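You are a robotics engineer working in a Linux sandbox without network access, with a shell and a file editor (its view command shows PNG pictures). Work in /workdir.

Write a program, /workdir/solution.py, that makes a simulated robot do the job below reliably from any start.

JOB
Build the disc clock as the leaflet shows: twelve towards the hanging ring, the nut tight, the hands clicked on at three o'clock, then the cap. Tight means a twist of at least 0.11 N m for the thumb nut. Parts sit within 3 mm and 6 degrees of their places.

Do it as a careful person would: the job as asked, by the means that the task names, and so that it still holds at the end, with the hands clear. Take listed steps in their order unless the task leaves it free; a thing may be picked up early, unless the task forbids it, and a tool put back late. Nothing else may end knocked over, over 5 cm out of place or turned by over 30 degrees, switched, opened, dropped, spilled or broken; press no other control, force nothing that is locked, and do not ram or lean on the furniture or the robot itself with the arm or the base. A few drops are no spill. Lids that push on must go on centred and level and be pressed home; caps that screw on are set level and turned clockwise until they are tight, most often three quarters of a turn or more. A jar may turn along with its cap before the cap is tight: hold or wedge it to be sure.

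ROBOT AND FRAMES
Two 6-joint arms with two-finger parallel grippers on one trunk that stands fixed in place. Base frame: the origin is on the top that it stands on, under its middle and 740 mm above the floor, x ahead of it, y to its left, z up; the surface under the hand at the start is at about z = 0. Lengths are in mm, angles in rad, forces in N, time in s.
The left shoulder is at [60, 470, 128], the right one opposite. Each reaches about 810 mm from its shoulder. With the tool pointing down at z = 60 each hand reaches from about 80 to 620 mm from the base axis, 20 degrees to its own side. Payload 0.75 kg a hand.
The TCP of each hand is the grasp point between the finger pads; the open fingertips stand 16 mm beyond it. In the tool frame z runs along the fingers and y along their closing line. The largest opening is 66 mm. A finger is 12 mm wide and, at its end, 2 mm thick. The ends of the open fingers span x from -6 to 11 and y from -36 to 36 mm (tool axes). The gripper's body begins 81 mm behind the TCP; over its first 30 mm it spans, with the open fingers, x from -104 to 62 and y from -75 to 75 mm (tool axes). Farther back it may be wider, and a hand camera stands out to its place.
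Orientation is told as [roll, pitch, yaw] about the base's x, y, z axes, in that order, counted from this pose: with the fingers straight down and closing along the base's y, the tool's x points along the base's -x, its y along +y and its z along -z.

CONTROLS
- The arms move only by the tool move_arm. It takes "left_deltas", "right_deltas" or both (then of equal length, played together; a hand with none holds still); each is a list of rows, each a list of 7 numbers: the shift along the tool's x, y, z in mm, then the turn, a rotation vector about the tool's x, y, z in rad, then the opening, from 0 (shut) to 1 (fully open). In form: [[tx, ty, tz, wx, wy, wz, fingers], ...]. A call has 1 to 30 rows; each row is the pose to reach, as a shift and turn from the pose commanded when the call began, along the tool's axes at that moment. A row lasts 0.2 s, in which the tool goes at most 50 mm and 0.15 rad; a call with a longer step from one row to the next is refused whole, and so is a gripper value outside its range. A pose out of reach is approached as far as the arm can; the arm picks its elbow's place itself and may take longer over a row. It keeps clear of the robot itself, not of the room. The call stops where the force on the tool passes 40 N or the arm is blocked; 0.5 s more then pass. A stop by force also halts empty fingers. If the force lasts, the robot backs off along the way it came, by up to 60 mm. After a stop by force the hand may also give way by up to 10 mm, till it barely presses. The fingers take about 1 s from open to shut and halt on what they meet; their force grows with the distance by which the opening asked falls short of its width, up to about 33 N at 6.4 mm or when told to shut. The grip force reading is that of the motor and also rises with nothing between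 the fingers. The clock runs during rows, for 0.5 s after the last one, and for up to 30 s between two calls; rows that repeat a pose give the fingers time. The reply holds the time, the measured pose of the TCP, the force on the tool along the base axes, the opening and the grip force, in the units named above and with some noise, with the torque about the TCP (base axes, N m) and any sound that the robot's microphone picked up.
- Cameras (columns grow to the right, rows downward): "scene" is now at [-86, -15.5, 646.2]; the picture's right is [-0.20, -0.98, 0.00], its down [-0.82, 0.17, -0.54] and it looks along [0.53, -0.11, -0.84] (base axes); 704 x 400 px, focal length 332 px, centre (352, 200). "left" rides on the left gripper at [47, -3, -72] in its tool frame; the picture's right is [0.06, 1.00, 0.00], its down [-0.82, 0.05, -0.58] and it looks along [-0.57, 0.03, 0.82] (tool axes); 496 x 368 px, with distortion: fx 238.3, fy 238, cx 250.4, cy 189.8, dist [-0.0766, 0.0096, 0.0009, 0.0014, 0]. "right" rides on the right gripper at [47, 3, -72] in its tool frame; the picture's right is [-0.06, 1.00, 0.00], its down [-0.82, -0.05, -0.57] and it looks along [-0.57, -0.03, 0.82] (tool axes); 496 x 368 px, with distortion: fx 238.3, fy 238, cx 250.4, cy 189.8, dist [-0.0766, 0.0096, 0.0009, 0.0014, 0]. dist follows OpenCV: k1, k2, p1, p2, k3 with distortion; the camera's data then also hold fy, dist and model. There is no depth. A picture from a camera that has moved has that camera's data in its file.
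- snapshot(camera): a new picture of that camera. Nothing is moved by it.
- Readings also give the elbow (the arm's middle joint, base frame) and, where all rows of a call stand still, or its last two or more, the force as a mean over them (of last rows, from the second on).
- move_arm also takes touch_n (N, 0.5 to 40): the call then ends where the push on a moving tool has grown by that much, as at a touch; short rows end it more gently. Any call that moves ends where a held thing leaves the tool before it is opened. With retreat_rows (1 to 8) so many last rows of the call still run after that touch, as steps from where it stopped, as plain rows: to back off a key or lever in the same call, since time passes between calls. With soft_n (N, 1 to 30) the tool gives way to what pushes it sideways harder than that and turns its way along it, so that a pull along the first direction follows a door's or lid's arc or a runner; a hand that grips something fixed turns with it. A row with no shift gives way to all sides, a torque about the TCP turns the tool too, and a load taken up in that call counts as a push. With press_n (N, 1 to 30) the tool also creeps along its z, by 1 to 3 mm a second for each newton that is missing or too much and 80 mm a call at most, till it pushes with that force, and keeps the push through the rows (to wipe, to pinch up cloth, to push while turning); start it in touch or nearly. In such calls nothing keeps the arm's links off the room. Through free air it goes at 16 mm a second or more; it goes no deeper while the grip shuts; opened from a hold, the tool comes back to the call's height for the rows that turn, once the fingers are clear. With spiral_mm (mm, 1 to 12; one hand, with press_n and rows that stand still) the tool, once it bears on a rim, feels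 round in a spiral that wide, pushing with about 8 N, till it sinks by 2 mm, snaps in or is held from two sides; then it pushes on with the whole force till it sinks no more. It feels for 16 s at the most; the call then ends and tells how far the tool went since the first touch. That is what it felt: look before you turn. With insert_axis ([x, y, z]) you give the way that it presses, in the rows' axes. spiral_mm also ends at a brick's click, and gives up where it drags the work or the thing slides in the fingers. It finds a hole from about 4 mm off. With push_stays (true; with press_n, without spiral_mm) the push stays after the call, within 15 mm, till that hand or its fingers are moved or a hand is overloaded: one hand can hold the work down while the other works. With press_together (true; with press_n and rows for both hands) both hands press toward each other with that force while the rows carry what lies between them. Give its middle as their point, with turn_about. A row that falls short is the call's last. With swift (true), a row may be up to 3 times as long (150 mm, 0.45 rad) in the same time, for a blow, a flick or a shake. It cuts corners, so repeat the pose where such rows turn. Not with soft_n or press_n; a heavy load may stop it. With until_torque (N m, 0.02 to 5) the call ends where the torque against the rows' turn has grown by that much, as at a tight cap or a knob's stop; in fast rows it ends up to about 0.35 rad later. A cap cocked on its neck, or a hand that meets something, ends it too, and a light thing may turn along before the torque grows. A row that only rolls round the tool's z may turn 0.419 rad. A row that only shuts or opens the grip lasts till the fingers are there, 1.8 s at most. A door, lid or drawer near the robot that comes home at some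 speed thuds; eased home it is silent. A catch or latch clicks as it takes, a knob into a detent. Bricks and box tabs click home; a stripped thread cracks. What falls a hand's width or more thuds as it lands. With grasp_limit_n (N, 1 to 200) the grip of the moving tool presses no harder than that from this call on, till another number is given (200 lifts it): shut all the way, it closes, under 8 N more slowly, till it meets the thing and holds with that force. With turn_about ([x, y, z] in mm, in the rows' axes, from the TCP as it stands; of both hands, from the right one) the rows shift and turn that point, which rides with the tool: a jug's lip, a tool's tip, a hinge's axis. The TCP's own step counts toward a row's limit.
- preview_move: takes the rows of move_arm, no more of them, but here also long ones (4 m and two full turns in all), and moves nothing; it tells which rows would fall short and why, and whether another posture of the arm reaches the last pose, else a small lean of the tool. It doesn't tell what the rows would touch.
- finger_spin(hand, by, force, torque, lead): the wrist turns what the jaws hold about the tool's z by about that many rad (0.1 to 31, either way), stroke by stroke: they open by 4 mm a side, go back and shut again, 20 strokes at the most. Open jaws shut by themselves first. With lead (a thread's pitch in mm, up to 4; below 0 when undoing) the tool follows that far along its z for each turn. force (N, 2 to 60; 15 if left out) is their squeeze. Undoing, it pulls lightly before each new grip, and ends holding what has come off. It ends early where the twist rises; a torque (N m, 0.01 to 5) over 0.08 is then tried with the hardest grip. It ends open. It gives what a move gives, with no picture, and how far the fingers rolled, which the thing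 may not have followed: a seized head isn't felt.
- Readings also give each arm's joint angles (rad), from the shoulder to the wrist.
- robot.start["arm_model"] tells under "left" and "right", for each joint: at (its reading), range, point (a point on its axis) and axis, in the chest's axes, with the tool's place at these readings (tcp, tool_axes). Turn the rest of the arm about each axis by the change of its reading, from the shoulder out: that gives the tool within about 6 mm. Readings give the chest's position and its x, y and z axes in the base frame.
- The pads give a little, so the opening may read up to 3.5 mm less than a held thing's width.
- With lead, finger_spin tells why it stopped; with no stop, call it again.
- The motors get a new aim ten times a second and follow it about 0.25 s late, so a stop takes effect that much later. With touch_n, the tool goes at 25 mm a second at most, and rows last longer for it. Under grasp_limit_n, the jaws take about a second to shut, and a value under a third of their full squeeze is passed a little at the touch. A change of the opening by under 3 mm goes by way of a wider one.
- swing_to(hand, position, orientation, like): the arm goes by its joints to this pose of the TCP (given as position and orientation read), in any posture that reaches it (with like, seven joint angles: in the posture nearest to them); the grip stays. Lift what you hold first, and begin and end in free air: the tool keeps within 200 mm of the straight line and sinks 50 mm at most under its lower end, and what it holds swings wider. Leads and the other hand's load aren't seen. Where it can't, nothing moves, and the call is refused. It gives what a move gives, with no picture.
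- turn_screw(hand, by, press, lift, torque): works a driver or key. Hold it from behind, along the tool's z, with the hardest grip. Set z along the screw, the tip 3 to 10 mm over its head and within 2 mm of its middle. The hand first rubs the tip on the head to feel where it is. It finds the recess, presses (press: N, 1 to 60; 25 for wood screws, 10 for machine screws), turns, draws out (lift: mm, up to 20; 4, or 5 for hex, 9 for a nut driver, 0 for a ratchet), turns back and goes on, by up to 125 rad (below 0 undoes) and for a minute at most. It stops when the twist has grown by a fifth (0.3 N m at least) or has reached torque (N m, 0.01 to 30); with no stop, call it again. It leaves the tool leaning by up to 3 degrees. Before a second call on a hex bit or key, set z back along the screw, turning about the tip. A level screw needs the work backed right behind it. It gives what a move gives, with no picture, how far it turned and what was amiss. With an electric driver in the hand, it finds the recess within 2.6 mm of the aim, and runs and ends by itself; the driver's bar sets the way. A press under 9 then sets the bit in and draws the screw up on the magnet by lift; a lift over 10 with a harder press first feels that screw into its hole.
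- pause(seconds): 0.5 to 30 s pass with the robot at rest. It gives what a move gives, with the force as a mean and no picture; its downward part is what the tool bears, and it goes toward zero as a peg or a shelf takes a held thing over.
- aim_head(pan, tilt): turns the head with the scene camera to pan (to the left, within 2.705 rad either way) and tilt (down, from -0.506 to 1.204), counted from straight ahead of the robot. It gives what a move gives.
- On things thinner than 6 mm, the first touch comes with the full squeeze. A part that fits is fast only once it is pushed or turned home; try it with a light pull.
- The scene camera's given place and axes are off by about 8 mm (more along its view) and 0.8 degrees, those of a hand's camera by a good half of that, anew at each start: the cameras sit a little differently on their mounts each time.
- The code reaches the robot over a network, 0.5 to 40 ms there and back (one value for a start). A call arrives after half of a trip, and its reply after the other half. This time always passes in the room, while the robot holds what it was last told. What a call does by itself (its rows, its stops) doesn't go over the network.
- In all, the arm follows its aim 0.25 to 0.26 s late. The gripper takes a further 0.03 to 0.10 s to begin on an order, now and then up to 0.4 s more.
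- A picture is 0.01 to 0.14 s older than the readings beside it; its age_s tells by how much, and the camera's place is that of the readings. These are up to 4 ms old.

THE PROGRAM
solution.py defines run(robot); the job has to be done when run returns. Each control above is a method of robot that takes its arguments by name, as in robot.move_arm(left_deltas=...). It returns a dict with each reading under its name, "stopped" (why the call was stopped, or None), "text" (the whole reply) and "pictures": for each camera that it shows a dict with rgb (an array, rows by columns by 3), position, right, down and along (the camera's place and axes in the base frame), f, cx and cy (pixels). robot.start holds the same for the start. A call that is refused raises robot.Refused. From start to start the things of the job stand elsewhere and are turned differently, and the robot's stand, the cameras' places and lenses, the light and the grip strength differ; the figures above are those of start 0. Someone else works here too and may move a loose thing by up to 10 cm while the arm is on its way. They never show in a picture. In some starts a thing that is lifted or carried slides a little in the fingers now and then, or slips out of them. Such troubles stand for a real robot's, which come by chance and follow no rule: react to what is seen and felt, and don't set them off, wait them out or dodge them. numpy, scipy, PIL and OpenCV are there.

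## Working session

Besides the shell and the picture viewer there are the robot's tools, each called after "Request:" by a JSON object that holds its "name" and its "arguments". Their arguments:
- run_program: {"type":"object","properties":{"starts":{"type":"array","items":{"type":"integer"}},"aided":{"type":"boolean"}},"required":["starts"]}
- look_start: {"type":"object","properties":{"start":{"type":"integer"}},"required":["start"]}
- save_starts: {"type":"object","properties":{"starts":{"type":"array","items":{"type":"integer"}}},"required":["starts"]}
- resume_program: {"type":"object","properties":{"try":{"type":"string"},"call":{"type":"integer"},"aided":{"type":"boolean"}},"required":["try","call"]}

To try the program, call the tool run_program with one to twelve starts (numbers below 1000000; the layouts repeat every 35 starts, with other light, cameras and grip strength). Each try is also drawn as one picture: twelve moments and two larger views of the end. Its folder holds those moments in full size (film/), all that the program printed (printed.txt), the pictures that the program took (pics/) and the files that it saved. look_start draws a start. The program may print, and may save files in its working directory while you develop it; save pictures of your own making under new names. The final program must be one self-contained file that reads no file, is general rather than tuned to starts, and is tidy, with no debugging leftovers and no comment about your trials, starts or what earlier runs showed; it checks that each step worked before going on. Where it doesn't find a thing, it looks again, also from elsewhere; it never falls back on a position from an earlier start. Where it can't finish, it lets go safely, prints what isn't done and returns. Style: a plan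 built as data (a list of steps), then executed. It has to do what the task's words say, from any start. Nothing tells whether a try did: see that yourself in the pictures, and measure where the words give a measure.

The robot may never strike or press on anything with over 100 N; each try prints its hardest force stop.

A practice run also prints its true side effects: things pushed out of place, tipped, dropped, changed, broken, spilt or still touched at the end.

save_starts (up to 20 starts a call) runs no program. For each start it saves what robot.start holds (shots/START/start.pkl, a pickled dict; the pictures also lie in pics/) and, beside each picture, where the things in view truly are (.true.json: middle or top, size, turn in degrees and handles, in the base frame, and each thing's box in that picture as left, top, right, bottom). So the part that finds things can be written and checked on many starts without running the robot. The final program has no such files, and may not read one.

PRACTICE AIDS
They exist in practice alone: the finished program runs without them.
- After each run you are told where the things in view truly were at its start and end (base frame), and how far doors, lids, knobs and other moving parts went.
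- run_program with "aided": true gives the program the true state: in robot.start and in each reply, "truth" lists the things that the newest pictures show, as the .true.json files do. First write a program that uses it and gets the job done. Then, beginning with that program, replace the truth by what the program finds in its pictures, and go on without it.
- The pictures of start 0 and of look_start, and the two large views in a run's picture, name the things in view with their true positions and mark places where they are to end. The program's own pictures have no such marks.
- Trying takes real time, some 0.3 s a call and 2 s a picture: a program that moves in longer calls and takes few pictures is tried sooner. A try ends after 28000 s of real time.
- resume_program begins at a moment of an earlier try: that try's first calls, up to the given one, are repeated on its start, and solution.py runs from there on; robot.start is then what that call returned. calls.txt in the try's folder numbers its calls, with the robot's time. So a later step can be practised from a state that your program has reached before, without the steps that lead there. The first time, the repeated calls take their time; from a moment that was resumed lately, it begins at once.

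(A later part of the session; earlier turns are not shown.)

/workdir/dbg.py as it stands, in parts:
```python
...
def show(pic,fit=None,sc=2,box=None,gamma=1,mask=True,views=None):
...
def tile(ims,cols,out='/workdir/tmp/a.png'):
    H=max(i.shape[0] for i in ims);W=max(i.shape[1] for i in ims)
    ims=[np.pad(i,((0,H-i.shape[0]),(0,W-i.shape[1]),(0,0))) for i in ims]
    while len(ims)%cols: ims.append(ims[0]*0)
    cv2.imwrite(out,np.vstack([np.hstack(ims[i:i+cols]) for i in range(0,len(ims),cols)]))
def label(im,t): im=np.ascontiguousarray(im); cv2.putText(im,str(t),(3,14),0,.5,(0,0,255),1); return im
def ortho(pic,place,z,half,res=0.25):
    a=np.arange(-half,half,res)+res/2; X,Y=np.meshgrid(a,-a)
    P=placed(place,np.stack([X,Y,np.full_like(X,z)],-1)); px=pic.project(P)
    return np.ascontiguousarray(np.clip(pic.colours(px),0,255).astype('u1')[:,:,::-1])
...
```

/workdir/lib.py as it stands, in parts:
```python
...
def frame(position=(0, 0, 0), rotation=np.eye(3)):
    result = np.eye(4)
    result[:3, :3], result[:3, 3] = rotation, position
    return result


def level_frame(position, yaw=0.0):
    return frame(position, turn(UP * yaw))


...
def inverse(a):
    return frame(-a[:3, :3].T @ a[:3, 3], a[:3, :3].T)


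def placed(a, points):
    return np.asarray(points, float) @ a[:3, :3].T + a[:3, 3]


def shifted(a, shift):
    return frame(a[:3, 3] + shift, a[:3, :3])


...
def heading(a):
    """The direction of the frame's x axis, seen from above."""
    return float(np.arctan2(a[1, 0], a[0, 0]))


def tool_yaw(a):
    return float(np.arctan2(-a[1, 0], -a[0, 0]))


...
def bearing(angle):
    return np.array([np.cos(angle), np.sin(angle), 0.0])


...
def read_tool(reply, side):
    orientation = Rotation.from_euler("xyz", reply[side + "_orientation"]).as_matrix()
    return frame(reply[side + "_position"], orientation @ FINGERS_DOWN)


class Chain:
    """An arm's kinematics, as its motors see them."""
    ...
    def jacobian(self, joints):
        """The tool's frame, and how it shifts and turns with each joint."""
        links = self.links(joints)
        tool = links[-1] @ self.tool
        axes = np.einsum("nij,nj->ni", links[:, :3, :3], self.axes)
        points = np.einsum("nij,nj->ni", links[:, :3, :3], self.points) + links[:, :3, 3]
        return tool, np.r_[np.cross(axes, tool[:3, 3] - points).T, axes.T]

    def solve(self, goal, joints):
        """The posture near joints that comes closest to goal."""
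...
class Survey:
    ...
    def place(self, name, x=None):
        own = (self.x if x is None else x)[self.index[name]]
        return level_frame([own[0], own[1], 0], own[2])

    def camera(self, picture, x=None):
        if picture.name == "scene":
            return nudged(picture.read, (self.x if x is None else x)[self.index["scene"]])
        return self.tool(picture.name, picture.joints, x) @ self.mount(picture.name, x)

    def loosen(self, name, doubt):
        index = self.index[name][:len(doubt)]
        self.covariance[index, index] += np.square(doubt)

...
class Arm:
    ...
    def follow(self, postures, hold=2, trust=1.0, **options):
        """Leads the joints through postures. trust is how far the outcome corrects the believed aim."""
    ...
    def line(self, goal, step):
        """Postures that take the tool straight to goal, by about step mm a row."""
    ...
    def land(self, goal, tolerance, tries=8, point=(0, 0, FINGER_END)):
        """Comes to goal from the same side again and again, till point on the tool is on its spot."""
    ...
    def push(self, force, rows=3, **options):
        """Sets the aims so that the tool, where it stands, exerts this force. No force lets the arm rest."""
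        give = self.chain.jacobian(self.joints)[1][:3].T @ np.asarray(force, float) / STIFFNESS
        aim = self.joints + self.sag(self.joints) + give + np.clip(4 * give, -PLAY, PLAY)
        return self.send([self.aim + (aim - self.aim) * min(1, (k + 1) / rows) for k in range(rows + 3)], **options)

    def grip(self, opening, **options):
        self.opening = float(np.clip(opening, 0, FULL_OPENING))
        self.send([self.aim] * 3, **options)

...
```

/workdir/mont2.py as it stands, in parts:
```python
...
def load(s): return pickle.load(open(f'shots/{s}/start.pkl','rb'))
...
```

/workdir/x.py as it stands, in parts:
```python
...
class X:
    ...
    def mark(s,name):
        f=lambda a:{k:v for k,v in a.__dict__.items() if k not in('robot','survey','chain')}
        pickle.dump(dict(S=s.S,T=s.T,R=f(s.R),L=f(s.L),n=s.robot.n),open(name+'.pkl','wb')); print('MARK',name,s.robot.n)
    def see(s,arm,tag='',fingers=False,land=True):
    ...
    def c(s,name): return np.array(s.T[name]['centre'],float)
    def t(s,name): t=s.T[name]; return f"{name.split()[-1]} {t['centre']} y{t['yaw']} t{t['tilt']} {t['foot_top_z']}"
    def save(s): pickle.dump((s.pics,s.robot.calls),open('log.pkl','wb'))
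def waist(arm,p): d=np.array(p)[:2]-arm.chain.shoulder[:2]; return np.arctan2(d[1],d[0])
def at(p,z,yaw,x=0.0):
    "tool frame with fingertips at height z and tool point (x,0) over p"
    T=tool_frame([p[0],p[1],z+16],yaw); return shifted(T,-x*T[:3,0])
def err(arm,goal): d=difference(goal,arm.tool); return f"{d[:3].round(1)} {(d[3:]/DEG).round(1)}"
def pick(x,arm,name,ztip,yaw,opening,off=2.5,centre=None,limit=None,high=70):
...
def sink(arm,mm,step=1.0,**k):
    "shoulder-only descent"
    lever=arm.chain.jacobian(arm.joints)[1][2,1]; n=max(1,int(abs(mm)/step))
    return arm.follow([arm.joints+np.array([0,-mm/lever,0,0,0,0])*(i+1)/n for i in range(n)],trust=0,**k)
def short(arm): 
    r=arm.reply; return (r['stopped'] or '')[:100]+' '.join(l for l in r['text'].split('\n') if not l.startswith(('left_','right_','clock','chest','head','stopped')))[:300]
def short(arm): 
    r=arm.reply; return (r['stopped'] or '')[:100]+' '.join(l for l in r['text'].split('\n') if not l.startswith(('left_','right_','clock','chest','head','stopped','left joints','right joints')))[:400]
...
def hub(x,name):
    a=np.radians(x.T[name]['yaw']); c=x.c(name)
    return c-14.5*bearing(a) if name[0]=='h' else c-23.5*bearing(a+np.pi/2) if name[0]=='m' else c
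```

Request:
{"name": "resume_program", "arguments": {"try": "017_start8", "call": 223, "aided": true}}

```text
start 8: the program ran to its end; ended at 384 s after 42 calls; force stops 0; side effects: ck hour is still touched; picture: runs/019_start8/film.png
truly, at the start (base frame, mm): clock plaque middle [181.0, 34.0, 10.0], turned -84.0 degrees; rubber spacer middle [367.0, -266.0, 5.0], turned 79.0 degrees; painted dial middle [139.0, 235.0, 35.0], turned -38.0 degrees; brass washer middle [273.0, -260.0, 18.0], turned -90.0 degrees; clock movement middle [281.0, -113.0, 40.0], turned -108.0 degrees; thumb nut middle [188.0, -267.0, 14.0], turned 28.0 degrees; hour hand middle [138.0, -194.0, 21.0], turned -90.0 degrees; minute hand middle [147.0, -125.0, 21.0], turned -90.0 degrees; centre cap middle [203.0, -161.0, 15.0], turned -122.0 degrees; clock leaflet middle [438.0, 40.0, 133.0], turned -90.0 degrees; clock parts board middle [198.0, -185.0, 12.0], turned -90.0 degrees; dial rest middle [139.0, 235.0, 18.0], turned -63.0 degrees
truly, at the end (base frame, mm): clock plaque middle [175.0, 34.0, 10.0], turned -80.0 degrees; painted dial middle [167.0, 35.0, 43.0], turned -81.0 degrees; brass washer middle [166.0, 33.0, 40.0], turned -55.0 degrees; clock movement middle [166.0, 32.0, 43.0], turned -80.0 degrees; thumb nut middle [166.0, 32.0, 45.0], turned -37.0 degrees; hour hand middle [169.0, 18.0, 55.0], turned -79.0 degrees; minute hand middle [147.0, -125.0, 21.0], turned -90.0 degrees; dial rest middle [141.0, 234.0, 18.0], turned -63.0 degrees; clock parts board middle [198.0, -185.0, 12.0], turned -90.0 degrees; clock leaflet middle [438.0, 40.0, 133.0], turned -90.0 degrees
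[166.95  32.96   0.  ]
MARK n 227
missing ['plaque'] over hour hand
hour hand down [ 0.6 -1.1  0.3] [-0.4 -0.2 -0. ] grip 14.1 25.3 [ 0.3 -1.3  0.2] [-0.4 -0.1 -0. ]
hand [138.0, -194.0, 21.0] y-90.0 t0 [17.0, 25.0] -> hand [140.0, -192.0, 101.0] y-89.0 t1 [97.0, 105.0] held [ 0.71 -0.39 15.11]
[ 1.47  0.42 14.17]
land [ 0.25 -0.55 -0.07]
hand [170.0, 18.0, 79.0] y-79.0 t0 [75.0, 83.0] [167.23  32.23  79.  ] movement [166.0, 32.0, 43.0] y-80.0 t0 [12.0, 73.0]
MARK a 251
[-0.1 -1.  -2.6] [-0.  -0.1 -0.2] [0.44 0.8  0.72] hand [170.0, 18.0, 72.0] y-79.0 t0 [68.0, 77.0] 
[-0.2  1.4 -0.3] [0.4 0.  0.2] [-0.37 -2.63  0.09] hand [169.0, 20.0, 71.0] y-79.0 t1 [66.0, 75.0] 
[ 0.8  0.1 -0.3] [-0.  -0.2 -0. ] [0.   0.45 1.11] hand [170.0, 19.0, 66.0] y-79.0 t0 [62.0, 71.0] 
[-0.6  0.2 -1.9] [-0.1  0.3 -0.1] [ 0.41 -0.03  1.09] hand [169.0, 18.0, 61.0] y-79.0 t1 [57.0, 65.0] 
[-0.3 -0.   0.8] [-0.1  0.1  0. ] [-0.47 -0.92  0.82] hand [169.0, 18.0, 60.0] y-79.0 t0 [56.0, 64.0] 
[-0.6 -0.3  0.3] [0.1 0.  0.1] [0.02 1.51 8.53] hand [169.0, 18.0, 55.0] y-79.0 t0 [51.0, 59.0] heard: snap
[-0.6 -0.3  4.3] [ 0.3 -0.1  0.1] [-1.02 -1.41  9.35] hand [169.0, 18.0, 55.0] y-79.0 t0 [51.0, 59.0] 
MARK b 265
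```

```bash
cd /workdir
cat > solution.py <<'E'
import sys; sys.path.insert(0,'/workdir')
from x import *
def run(robot):
    x=X(robot,'/workdir/runs/019_start8/b.pkl')
    try: work(x)
    finally: x.save()
def work(x):
    R,L,S=x.R,x.L,x.S
    R.push([0,0,0]); R.push([0,0,2.5]); x.see(R,'pull',land=False); print('pull',R.force,x.t('hour hand'),short(R)); R.push([0,0,0])
    R.grip(30); p=x.c('clock movement'); w=tool_yaw(R.tool); R.go(at(p,100,w),8); x.see(R,'hour done'); p=S.place('plaque')[:3,3]; print(p,x.t('hour hand'))
    x.mark('h')
    name='minute hand'; yaw=np.radians(x.T[name]['yaw'])+np.pi/2
    held=pick(x,R,name,19.5,yaw,30,centre=lambda:hub(x,name))
    w=heading(S.place('plaque'))
    R.go(at(p,100,w,held[0])); x.see(R,'over spindle'); held=placed(inverse(R.tool),hub(x,name)); print(held)
    p=S.place('plaque')[:3,3]-[.6,.6,0]
    g=at(p,73+4.5,w,held[0]-.7); R.go(shifted(g,UP*6),8); print('land',R.land(g,.4)); x.see(R,'landed'); print(x.t(name),hub(x,name),x.t('clock movement'))
    x.mark('a')
    for k in range(5):
        g=shifted(g,-UP*4)
        if k==0: sink(R,4)
        else: R.follow(R.line(g,2),trust=0)
        x.see(R,'down',land=False); print(err(R,g),R.force,x.t(name),short(R))
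        if R.force[2]>7: break
    x.mark('b')
E
```

```text
(no output)
```

Request:
{"name": "resume_program", "arguments": {"try": "019_start8", "call": 265, "aided": true}}

```text
start 8: the program ran to its end; ended at 420 s after 32 calls; force stops 0; side effects: ck minute is still touched; picture: runs/020_start8/film.png
truly, at the start (base frame, mm): clock plaque middle [181.0, 34.0, 10.0], turned -84.0 degrees; rubber spacer middle [367.0, -266.0, 5.0], turned 79.0 degrees; painted dial middle [139.0, 235.0, 35.0], turned -38.0 degrees; brass washer middle [273.0, -260.0, 18.0], turned -90.0 degrees; clock movement middle [281.0, -113.0, 40.0], turned -108.0 degrees; thumb nut middle [188.0, -267.0, 14.0], turned 28.0 degrees; hour hand middle [138.0, -194.0, 21.0], turned -90.0 degrees; minute hand middle [147.0, -125.0, 21.0], turned -90.0 degrees; centre cap middle [203.0, -161.0, 15.0], turned -122.0 degrees; clock leaflet middle [438.0, 40.0, 133.0], turned -90.0 degrees; clock parts board middle [198.0, -185.0, 12.0], turned -90.0 degrees; dial rest middle [139.0, 235.0, 18.0], turned -63.0 degrees
truly, at the end (base frame, mm): clock plaque middle [175.0, 35.0, 10.0], turned -80.0 degrees; painted dial middle [167.0, 36.0, 43.0], turned -81.0 degrees; brass washer middle [166.0, 33.0, 40.0], turned -55.0 degrees; clock movement middle [166.0, 33.0, 43.0], turned -80.0 degrees; thumb nut middle [166.0, 33.0, 45.0], turned -37.0 degrees; hour hand middle [169.0, 19.0, 55.0], turned -79.0 degrees; minute hand middle [190.0, 36.0, 65.0], turned -83.0 degrees; dial rest middle [141.0, 234.0, 18.0], turned -63.0 degrees; clock parts board middle [198.0, -186.0, 12.0], turned -90.0 degrees; clock leaflet middle [438.0, 40.0, 133.0],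 turned -90.0 degrees
pull [ 0.73  2.31 -4.05] hand [169.0, 20.0, 55.0] y-79.0 t1 [51.0, 60.0] 
[166.93  32.88   0.  ] hand [170.0, 21.0, 55.0] y-79.0 t0 [51.0, 59.0]
MARK h 272
minute hand down [ 0.6 -1.  -0. ] [-0.1  0.2 -0.3] grip 14.1 24.8 [ 1.9 -0.7 -0.5] [ 0.  -0.1 -0.2]
hand [147.0, -125.0, 21.0] y-90.0 t0 [17.0, 25.0] -> hand [146.0, -129.0, 102.0] y-93.0 t0 [98.0, 106.0] held [ 4.24 -1.64 14.34]
[ 4.9   0.15 13.83]
land [-0.13 -0.26 -1.41]
hand [189.0, 35.0, 79.0] y-83.0 t0 [75.0, 83.0] [165.68  32.14  79.  ] movement [167.0, 35.0, 43.0] y-80.0 t0 [12.0, 73.0]
MARK a 289
[0.3 1.5 1.5] [-0.  -0.  -0.2] [-0.53 -1.37  0.52] hand [189.0, 37.0, 77.0] y-83.0 t0 [73.0, 82.0] 
[0.8 1.9 5. ] [ 0.6 -0.1 -0.2] [0.8  2.6  5.37] hand [189.0, 38.0, 77.0] y-83.0 t1 [73.0, 81.0] 
[ 1.2  0.1 -1.3] [ 0.  -0.3 -0.1] [ 0.28 -0.9   0.93] hand [190.0, 36.0, 67.0] y-83.0 t1 [62.0, 71.0] 
[1.1 0.3 0.4] [ 0.2 -0.2 -0.1] [1.45 0.31 7.55] hand [190.0, 36.0, 65.0] y-83.0 t1 [60.0, 69.0] heard: snap
MARK b 297
```

```bash
cd /workdir
cat > solution.py <<'E'
import sys; sys.path.insert(0,'/workdir')
from x import *
def run(robot):
    x=X(robot,'/workdir/runs/020_start8/b.pkl')
    try: work(x)
    finally: x.save()
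def work(x):
    R,L,S=x.R,x.L,x.S
    R.push([0,0,0]); R.grip(30); p=x.c('clock movement'); w=tool_yaw(R.tool); R.go(at(p,100,w),8); S.loosen('plaque',[1,1,.02]); x.see(R,'minute done'); p=S.place('plaque')[:3,3]; print(p,x.t('minute hand'))
    x.mark('m')
    name='centre cap'; yaw=waist(R,x.c(name))
    held=pick(x,R,name,12,yaw,28)
    w=waist(R,p)
    R.go(at(p,100,w,held[0])); x.see(R,'over spindle'); held=placed(inverse(R.tool),hub(x,name)); print(held)
    p=S.place('plaque')[:3,3]-[.6,.6,0]
    g=at(p,73+5,w,held[0]-.7); R.go(shifted(g,UP*6),8); print('land',R.land(g,.4)); x.see(R,'landed'); print(x.t(name),x.t('clock movement'))
    x.mark('a')
    for k in range(5):
        g=shifted(g,-UP*3)
        if k<2: sink(R,3)
        else: R.follow(R.line(g,2),trust=0)
        x.see(R,'down',land=False); print(err(R,g),R.force,x.t(name),short(R))
        if R.force[2]>9: break
    x.mark('b')
    R.push([0,0,0]); R.grip(28); R.go(at(p,110,w),8); x.see(R,'done'); print(x.t(name),x.t('minute hand'),x.t('hour hand'))
E
```

```text
(no output)
```

Request:
{"name": "resume_program", "arguments": {"try": "020_start8", "call": 297, "aided": true}}

```text
start 8: the program ran to its end; ended at 475 s after 40 calls; force stops 0; side effects: none; picture: runs/021_start8/film.png
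truly, at the start (base frame, mm): clock plaque middle [181.0, 34.0, 10.0], turned -84.0 degrees; rubber spacer middle [367.0, -266.0, 5.0], turned 79.0 degrees; painted dial middle [139.0, 235.0, 35.0], turned -38.0 degrees; brass washer middle [273.0, -260.0, 18.0], turned -90.0 degrees; clock movement middle [281.0, -113.0, 40.0], turned -108.0 degrees; thumb nut middle [188.0, -267.0, 14.0], turned 28.0 degrees; hour hand middle [138.0, -194.0, 21.0], turned -90.0 degrees; minute hand middle [147.0, -125.0, 21.0], turned -90.0 degrees; centre cap middle [203.0, -161.0, 15.0], turned -122.0 degrees; clock leaflet middle [438.0, 40.0, 133.0], turned -90.0 degrees; clock parts board middle [198.0, -185.0, 12.0], turned -90.0 degrees; dial rest middle [139.0, 235.0, 18.0], turned -63.0 degrees
truly, at the end (base frame, mm): clock plaque middle [175.0, 35.0, 10.0], turned -80.0 degrees; painted dial middle [167.0, 36.0, 43.0], turned -81.0 degrees; brass washer middle [165.0, 33.0, 40.0], turned -55.0 degrees; thumb nut middle [166.0, 33.0, 45.0], turned -37.0 degrees; hour hand middle [169.0, 19.0, 55.0], turned -79.0 degrees; minute hand middle [190.0, 36.0, 64.0], turned -83.0 degrees; centre cap middle [166.0, 33.0, 75.0], turned -109.0 degrees; dial rest middle [141.0, 234.0, 18.0], turned -63.0 degrees; clock parts board middle [198.0, -186.0, 12.0], turned -90.0 degrees; clock leaflet middle [438.0, 40.0, 133.0], turned -90.0 degrees
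[166.54  32.37   0.  ] hand [190.0, 37.0, 64.0] y-83.0 t0 [60.0, 68.0]
MARK m 301
centre cap down [2.3 0.3 0.7] [-0.2 -0.   0. ] grip 11.8 24.9 [2.1 0.5 0.7] [-0.2 -0.   0.2]
cap [203.0, -162.0, 15.0] y-121.0 t0 [9.0, 20.0] -> cap [208.0, -165.0, 101.0] y-123.0 t1 [95.0, 107.0] held [ 3.73 -0.68 14.09]
[ 2.68  0.32 13.67]
land [-0.32  0.95 -0.69]
cap [166.0, 33.0, 79.0] y-109.0 t1 [74.0, 85.0] movement [166.0, 34.0, 43.0] y-80.0 t0 [12.0, 73.0]
MARK a 325
[0.7 1.9 0.8] [-0.  -0.1  0.4] [-0.41 -1.68  0.64] cap [166.0, 34.0, 78.0] y-109.0 t1 [72.0, 84.0] 
[0.6 1.2 2.1] [-0.3  0.1  0.5] [-1.01 -1.46  1.98] cap [166.0, 33.0, 76.0] y-109.0 t0 [70.0, 82.0] 
[0.7 1.4 5.1] [ 0.4 -0.2 -0.2] [1.28 4.32 3.33] cap [167.0, 33.0, 76.0] y-110.0 t1 [70.0, 82.0] 
[0.5 1.3 6.8] [ 0.8 -0.1  0.1] [ 0.86  0.72 11.79] cap [166.0, 33.0, 75.0] y-110.0 t1 [69.0, 81.0] heard: snap
MARK b 333
cap [166.0, 33.0, 75.0] y-109.0 t0 [69.0, 81.0] hand [190.0, 36.0, 64.0] y-83.0 t0 [60.0, 68.0] hand [169.0, 19.0, 55.0] y-79.0 t0 [51.0, 59.0]
```

```bash
cd /workdir
python3 - <<'E'
from x import *
P=lambda r:pickle.load(open(f'runs/{r}_start8/log.pkl','rb'))[0]
a,b,c=P('019'),P('020'),P('021')
sel=[a[1],a[2],a[3],a[5],a[7],a[8],b[1],b[3],b[5],b[8],b[12],c[0],c[2],c[4],c[7],c[-1]]
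tile([label(show(p,None,1.7,(130,0,370,215),gamma=.8,mask=False),f'{i} {p.tag}') for i,p in enumerate(sel)],4)
E
```

```text
(no output)
```

View /workdir/tmp/a.png

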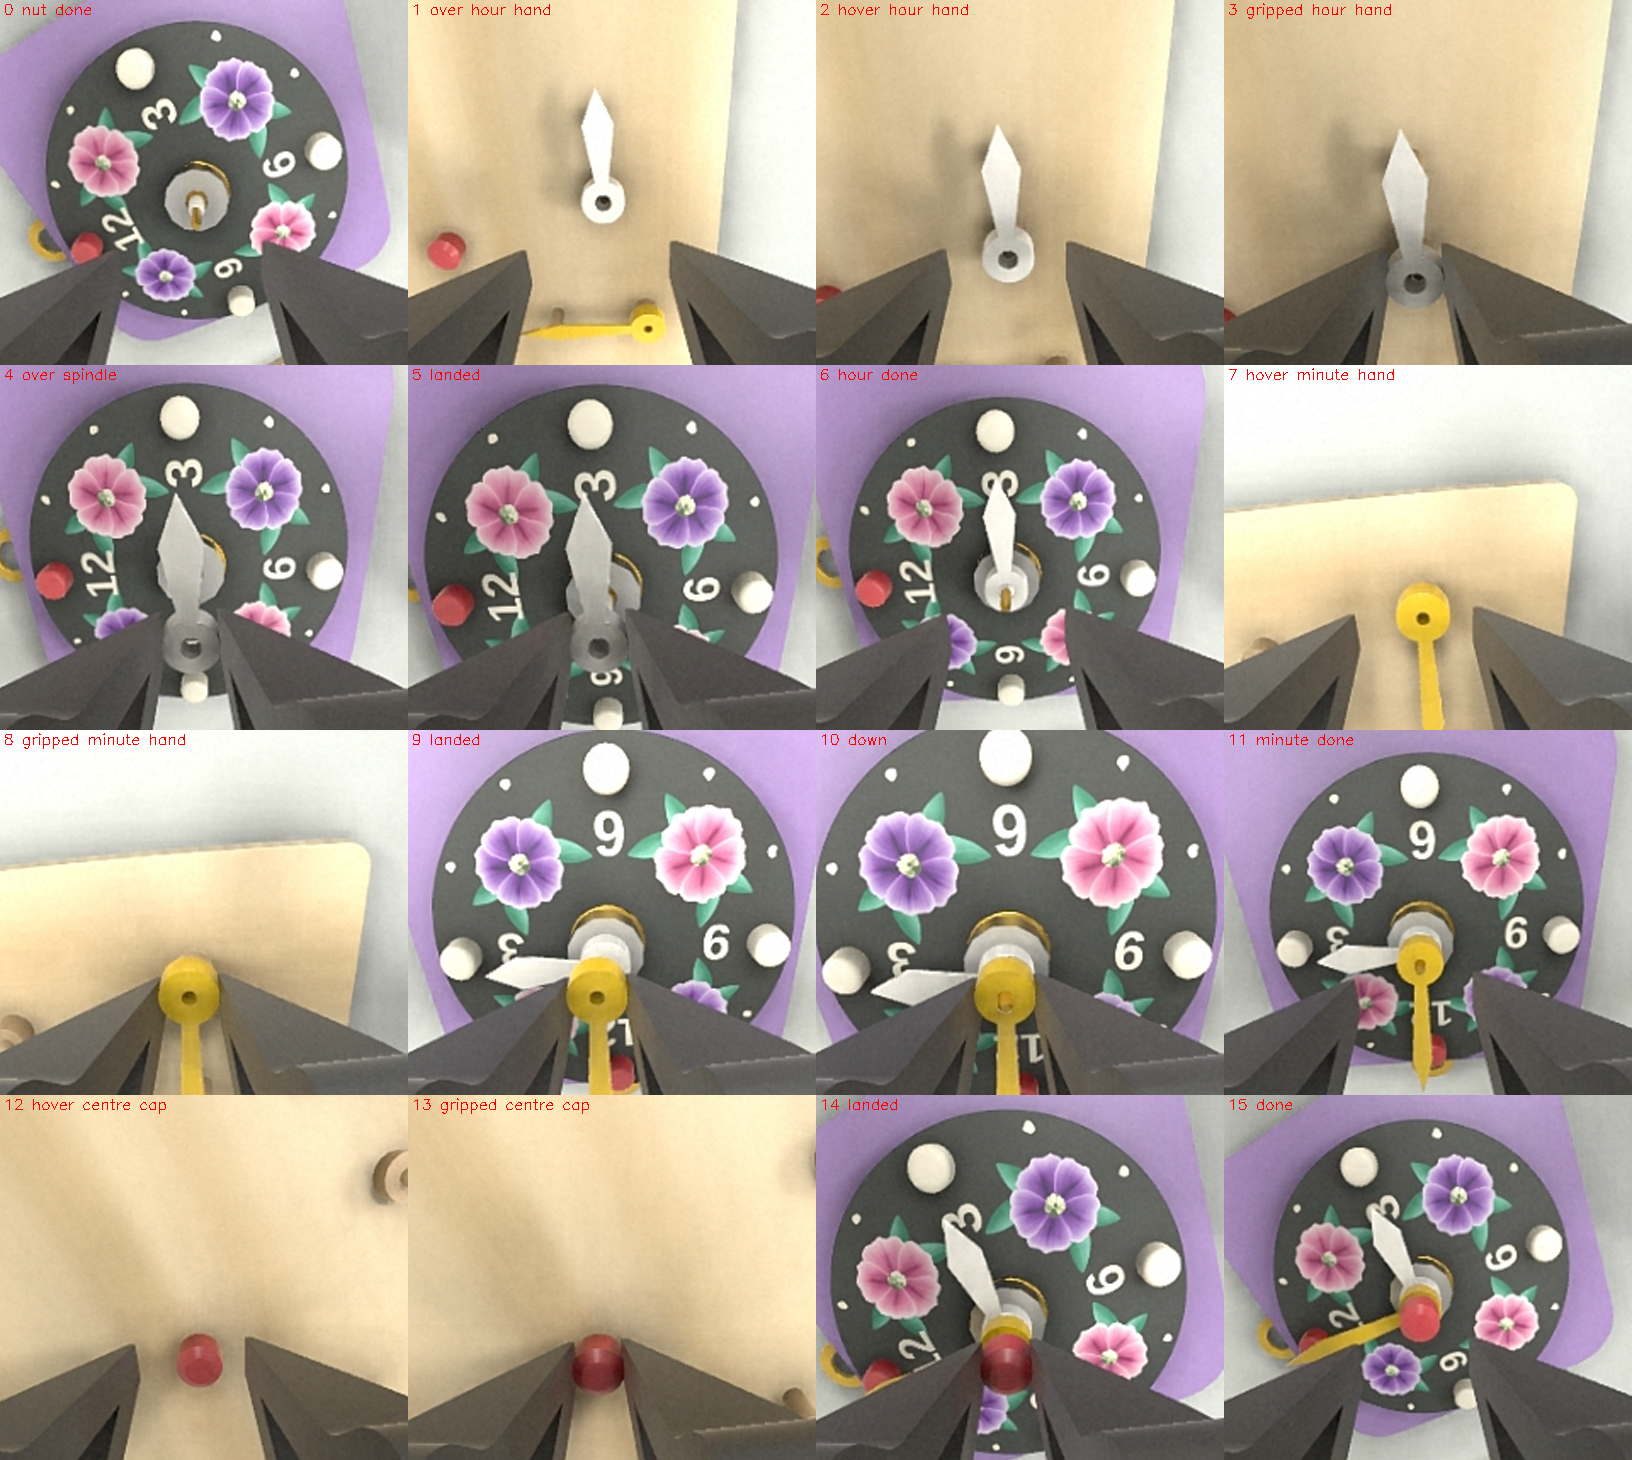

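```bash
cd /workdir && python3 - <<'E'
from x import *
P=lambda r:pickle.load(open(f'runs/{r}_start8/log.pkl','rb'))[0]
a,b,c,d,e,f=P('019'),P('020'),P('021'),P('013'),P('011'),P('010')
def o(p,name,z,half=20,dyaw=0,off=0,res=.1):
    t=p.truth[name]; yaw=np.radians(t['yaw'])+dyaw; cen=np.array(t['centre'],float)-off*bearing(yaw); cen[2]=0
    pl=level_frame(cen,yaw); im=ortho(p,pl,z,half,res); im=(255*(im/255)**.8).astype('u1'); n=im.shape[0]
    for v in range(-int(half)//5*5,int(half)+1,5):
        k=int(round((v+half)/res)); cv2.line(im,(k,0),(k,n),(0,160,0),1) if v%10==0 else cv2.line(im,(k,0),(k,10),(0,255,0),1); cv2.line(im,(0,k),(n if v%10==0 else 10,k),(0,160,0),1)
    return label(im,f'{name} z{z} eye{placed(inverse(pl),p.camera[:3,3]).round()}')
ims=[o(e[2],'rubber spacer',8),o(d[20],'brass washer',19),o(d[33],'thumb nut',18.3),o(c[3],'centre cap',20.5),
 o(a[3],'hour hand',25,25,res=.125),o(b[2],'minute hand',25,33.3,np.pi/2,res=.1666),o(f[5],'clock movement',26,33.3,res=.1666),o(d[5],'painted dial',31.2,66.6,np.pi/2,res=.333)]
tile(ims,4)
E
```

```text
(no output)
```

View /workdir/tmp/a.png

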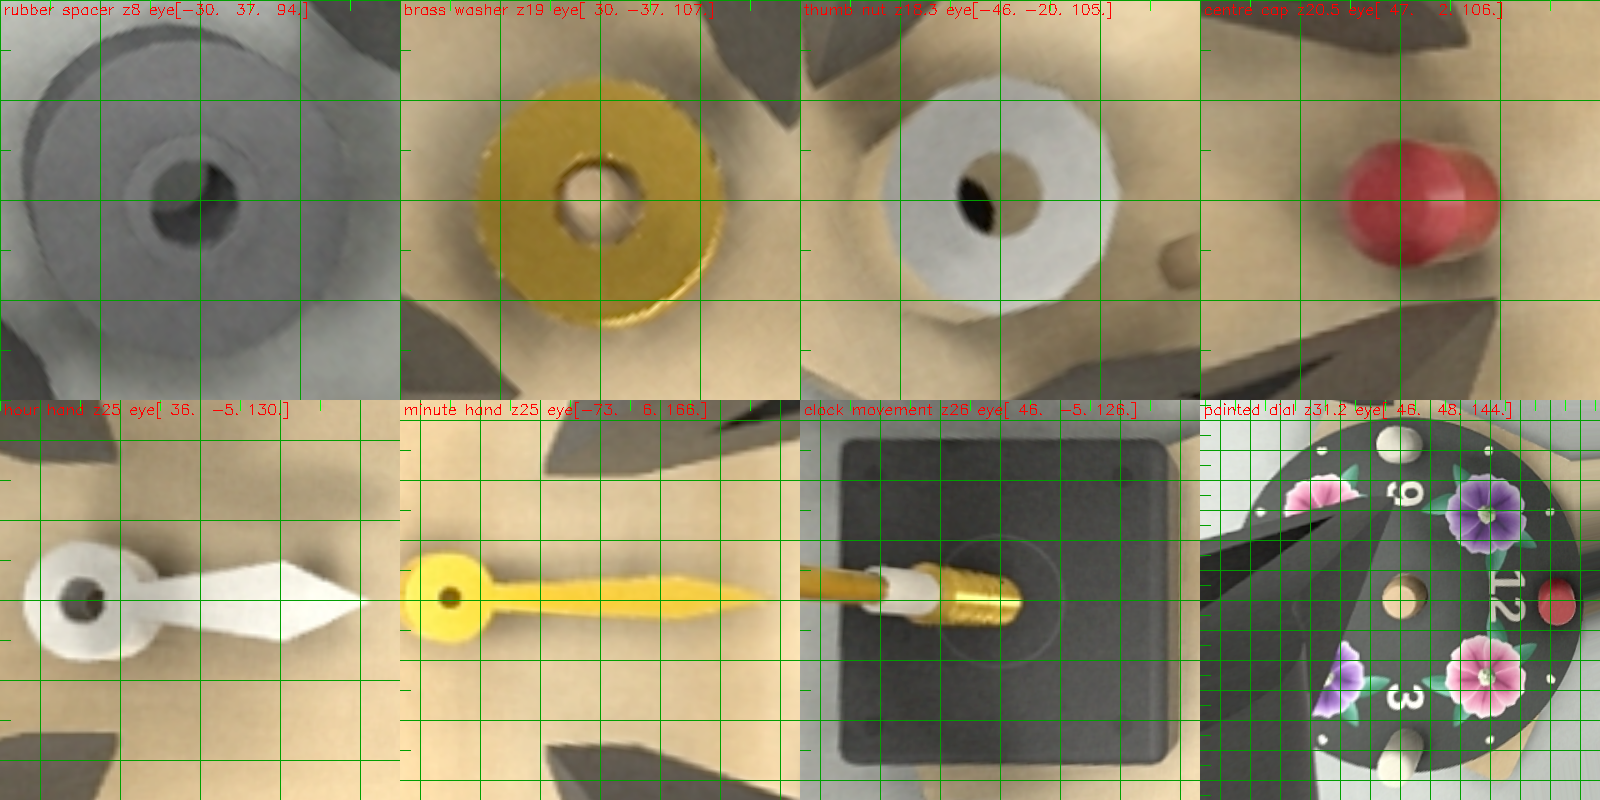

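```bash
cd /workdir
python3 - <<'E'
from x import *
from scipy.spatial.transform import Rotation
for run in('008_start2','009_start5'):
    L,MV,st=pickle.load(open(f'runs/{run}/log.pkl','rb')); ch=Chain(st,'right'); A=[]
    for tag,h,(P,R),r in MV:
        if h!='right' or r['stopped']: continue
        q=ch.solve(read_tool(r,h),np.array(r[h+'_joint angles'])[JOINTS]); a=ch.solve(frame(P,R),q)
        Jm=ch.jacobian(q)[1].copy(); Jm[:3]/=1000
        A.append(np.r_[(a-q)/DEG,-Jm.T@np.r_[r.get(h+'_mean force',r[h+'_ft_force']),r[h+'_ft_torque']],r.get(h+'_mean force',r[h+'_ft_force'])])
    A=np.array(A)[3:]; print(run,len(A),set(m[0].split()[0] for m in MV if m[0]))
    X_=np.c_[A[:,:6],np.ones(len(A))]
    for j in range(9):
        c,res,_,_=np.linalg.lstsq(X_,A[:,6+j],rcond=None); print(j,c,'res',np.std(A[:,6+j]-X_@c).round(3),'sd',A[:,6+j].std().round(3))
    print(A[:,:6].std(0),np.percentile(A[:,:6],[3,97],axis=0))
E
```

```text
Traceback (most recent call last):
  File "<stdin>", line 4, in <module>
FileNotFoundError: [Errno 2] No such file or directory: 'runs/008_start2/log.pkl'
```

```bash
cd /workdir && ls && wc -l src/*.py *.py
```

```text
__pycache__
an1.py
an2.py
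an3.py
an4.py
an5.py
an6.py
an7.py
an8.py
an9.py
build.py
dbg.py
dev.py
grid.py
k1.py
kin.py
lib.py
mont.py
mont2.py
pics
runs
shots
solution.py
src
start0
t1.py
t2.py
tab.py
tmp
v.py
vis.py
x.py
  120 src/a_geometry.py
  190 src/b_picture.py
  215 src/c_survey.py
  125 src/d_arm.py
    5 an1.py
   12 an2.py
   10 an3.py
   47 an4.py
   36 an5.py
   30 an6.py
   22 an7.py
   65 an8.py
   10 an9.py
    5 build.py
   33 dbg.py
   27 dev.py
   14 grid.py
   22 k1.py
   27 kin.py
  650 lib.py
   10 mont.py
   17 mont2.py
   25 solution.py
   24 t1.py
   16 t2.py
   21 tab.py
    8 v.py
   37 vis.py
   73 x.py
 1896 total
```

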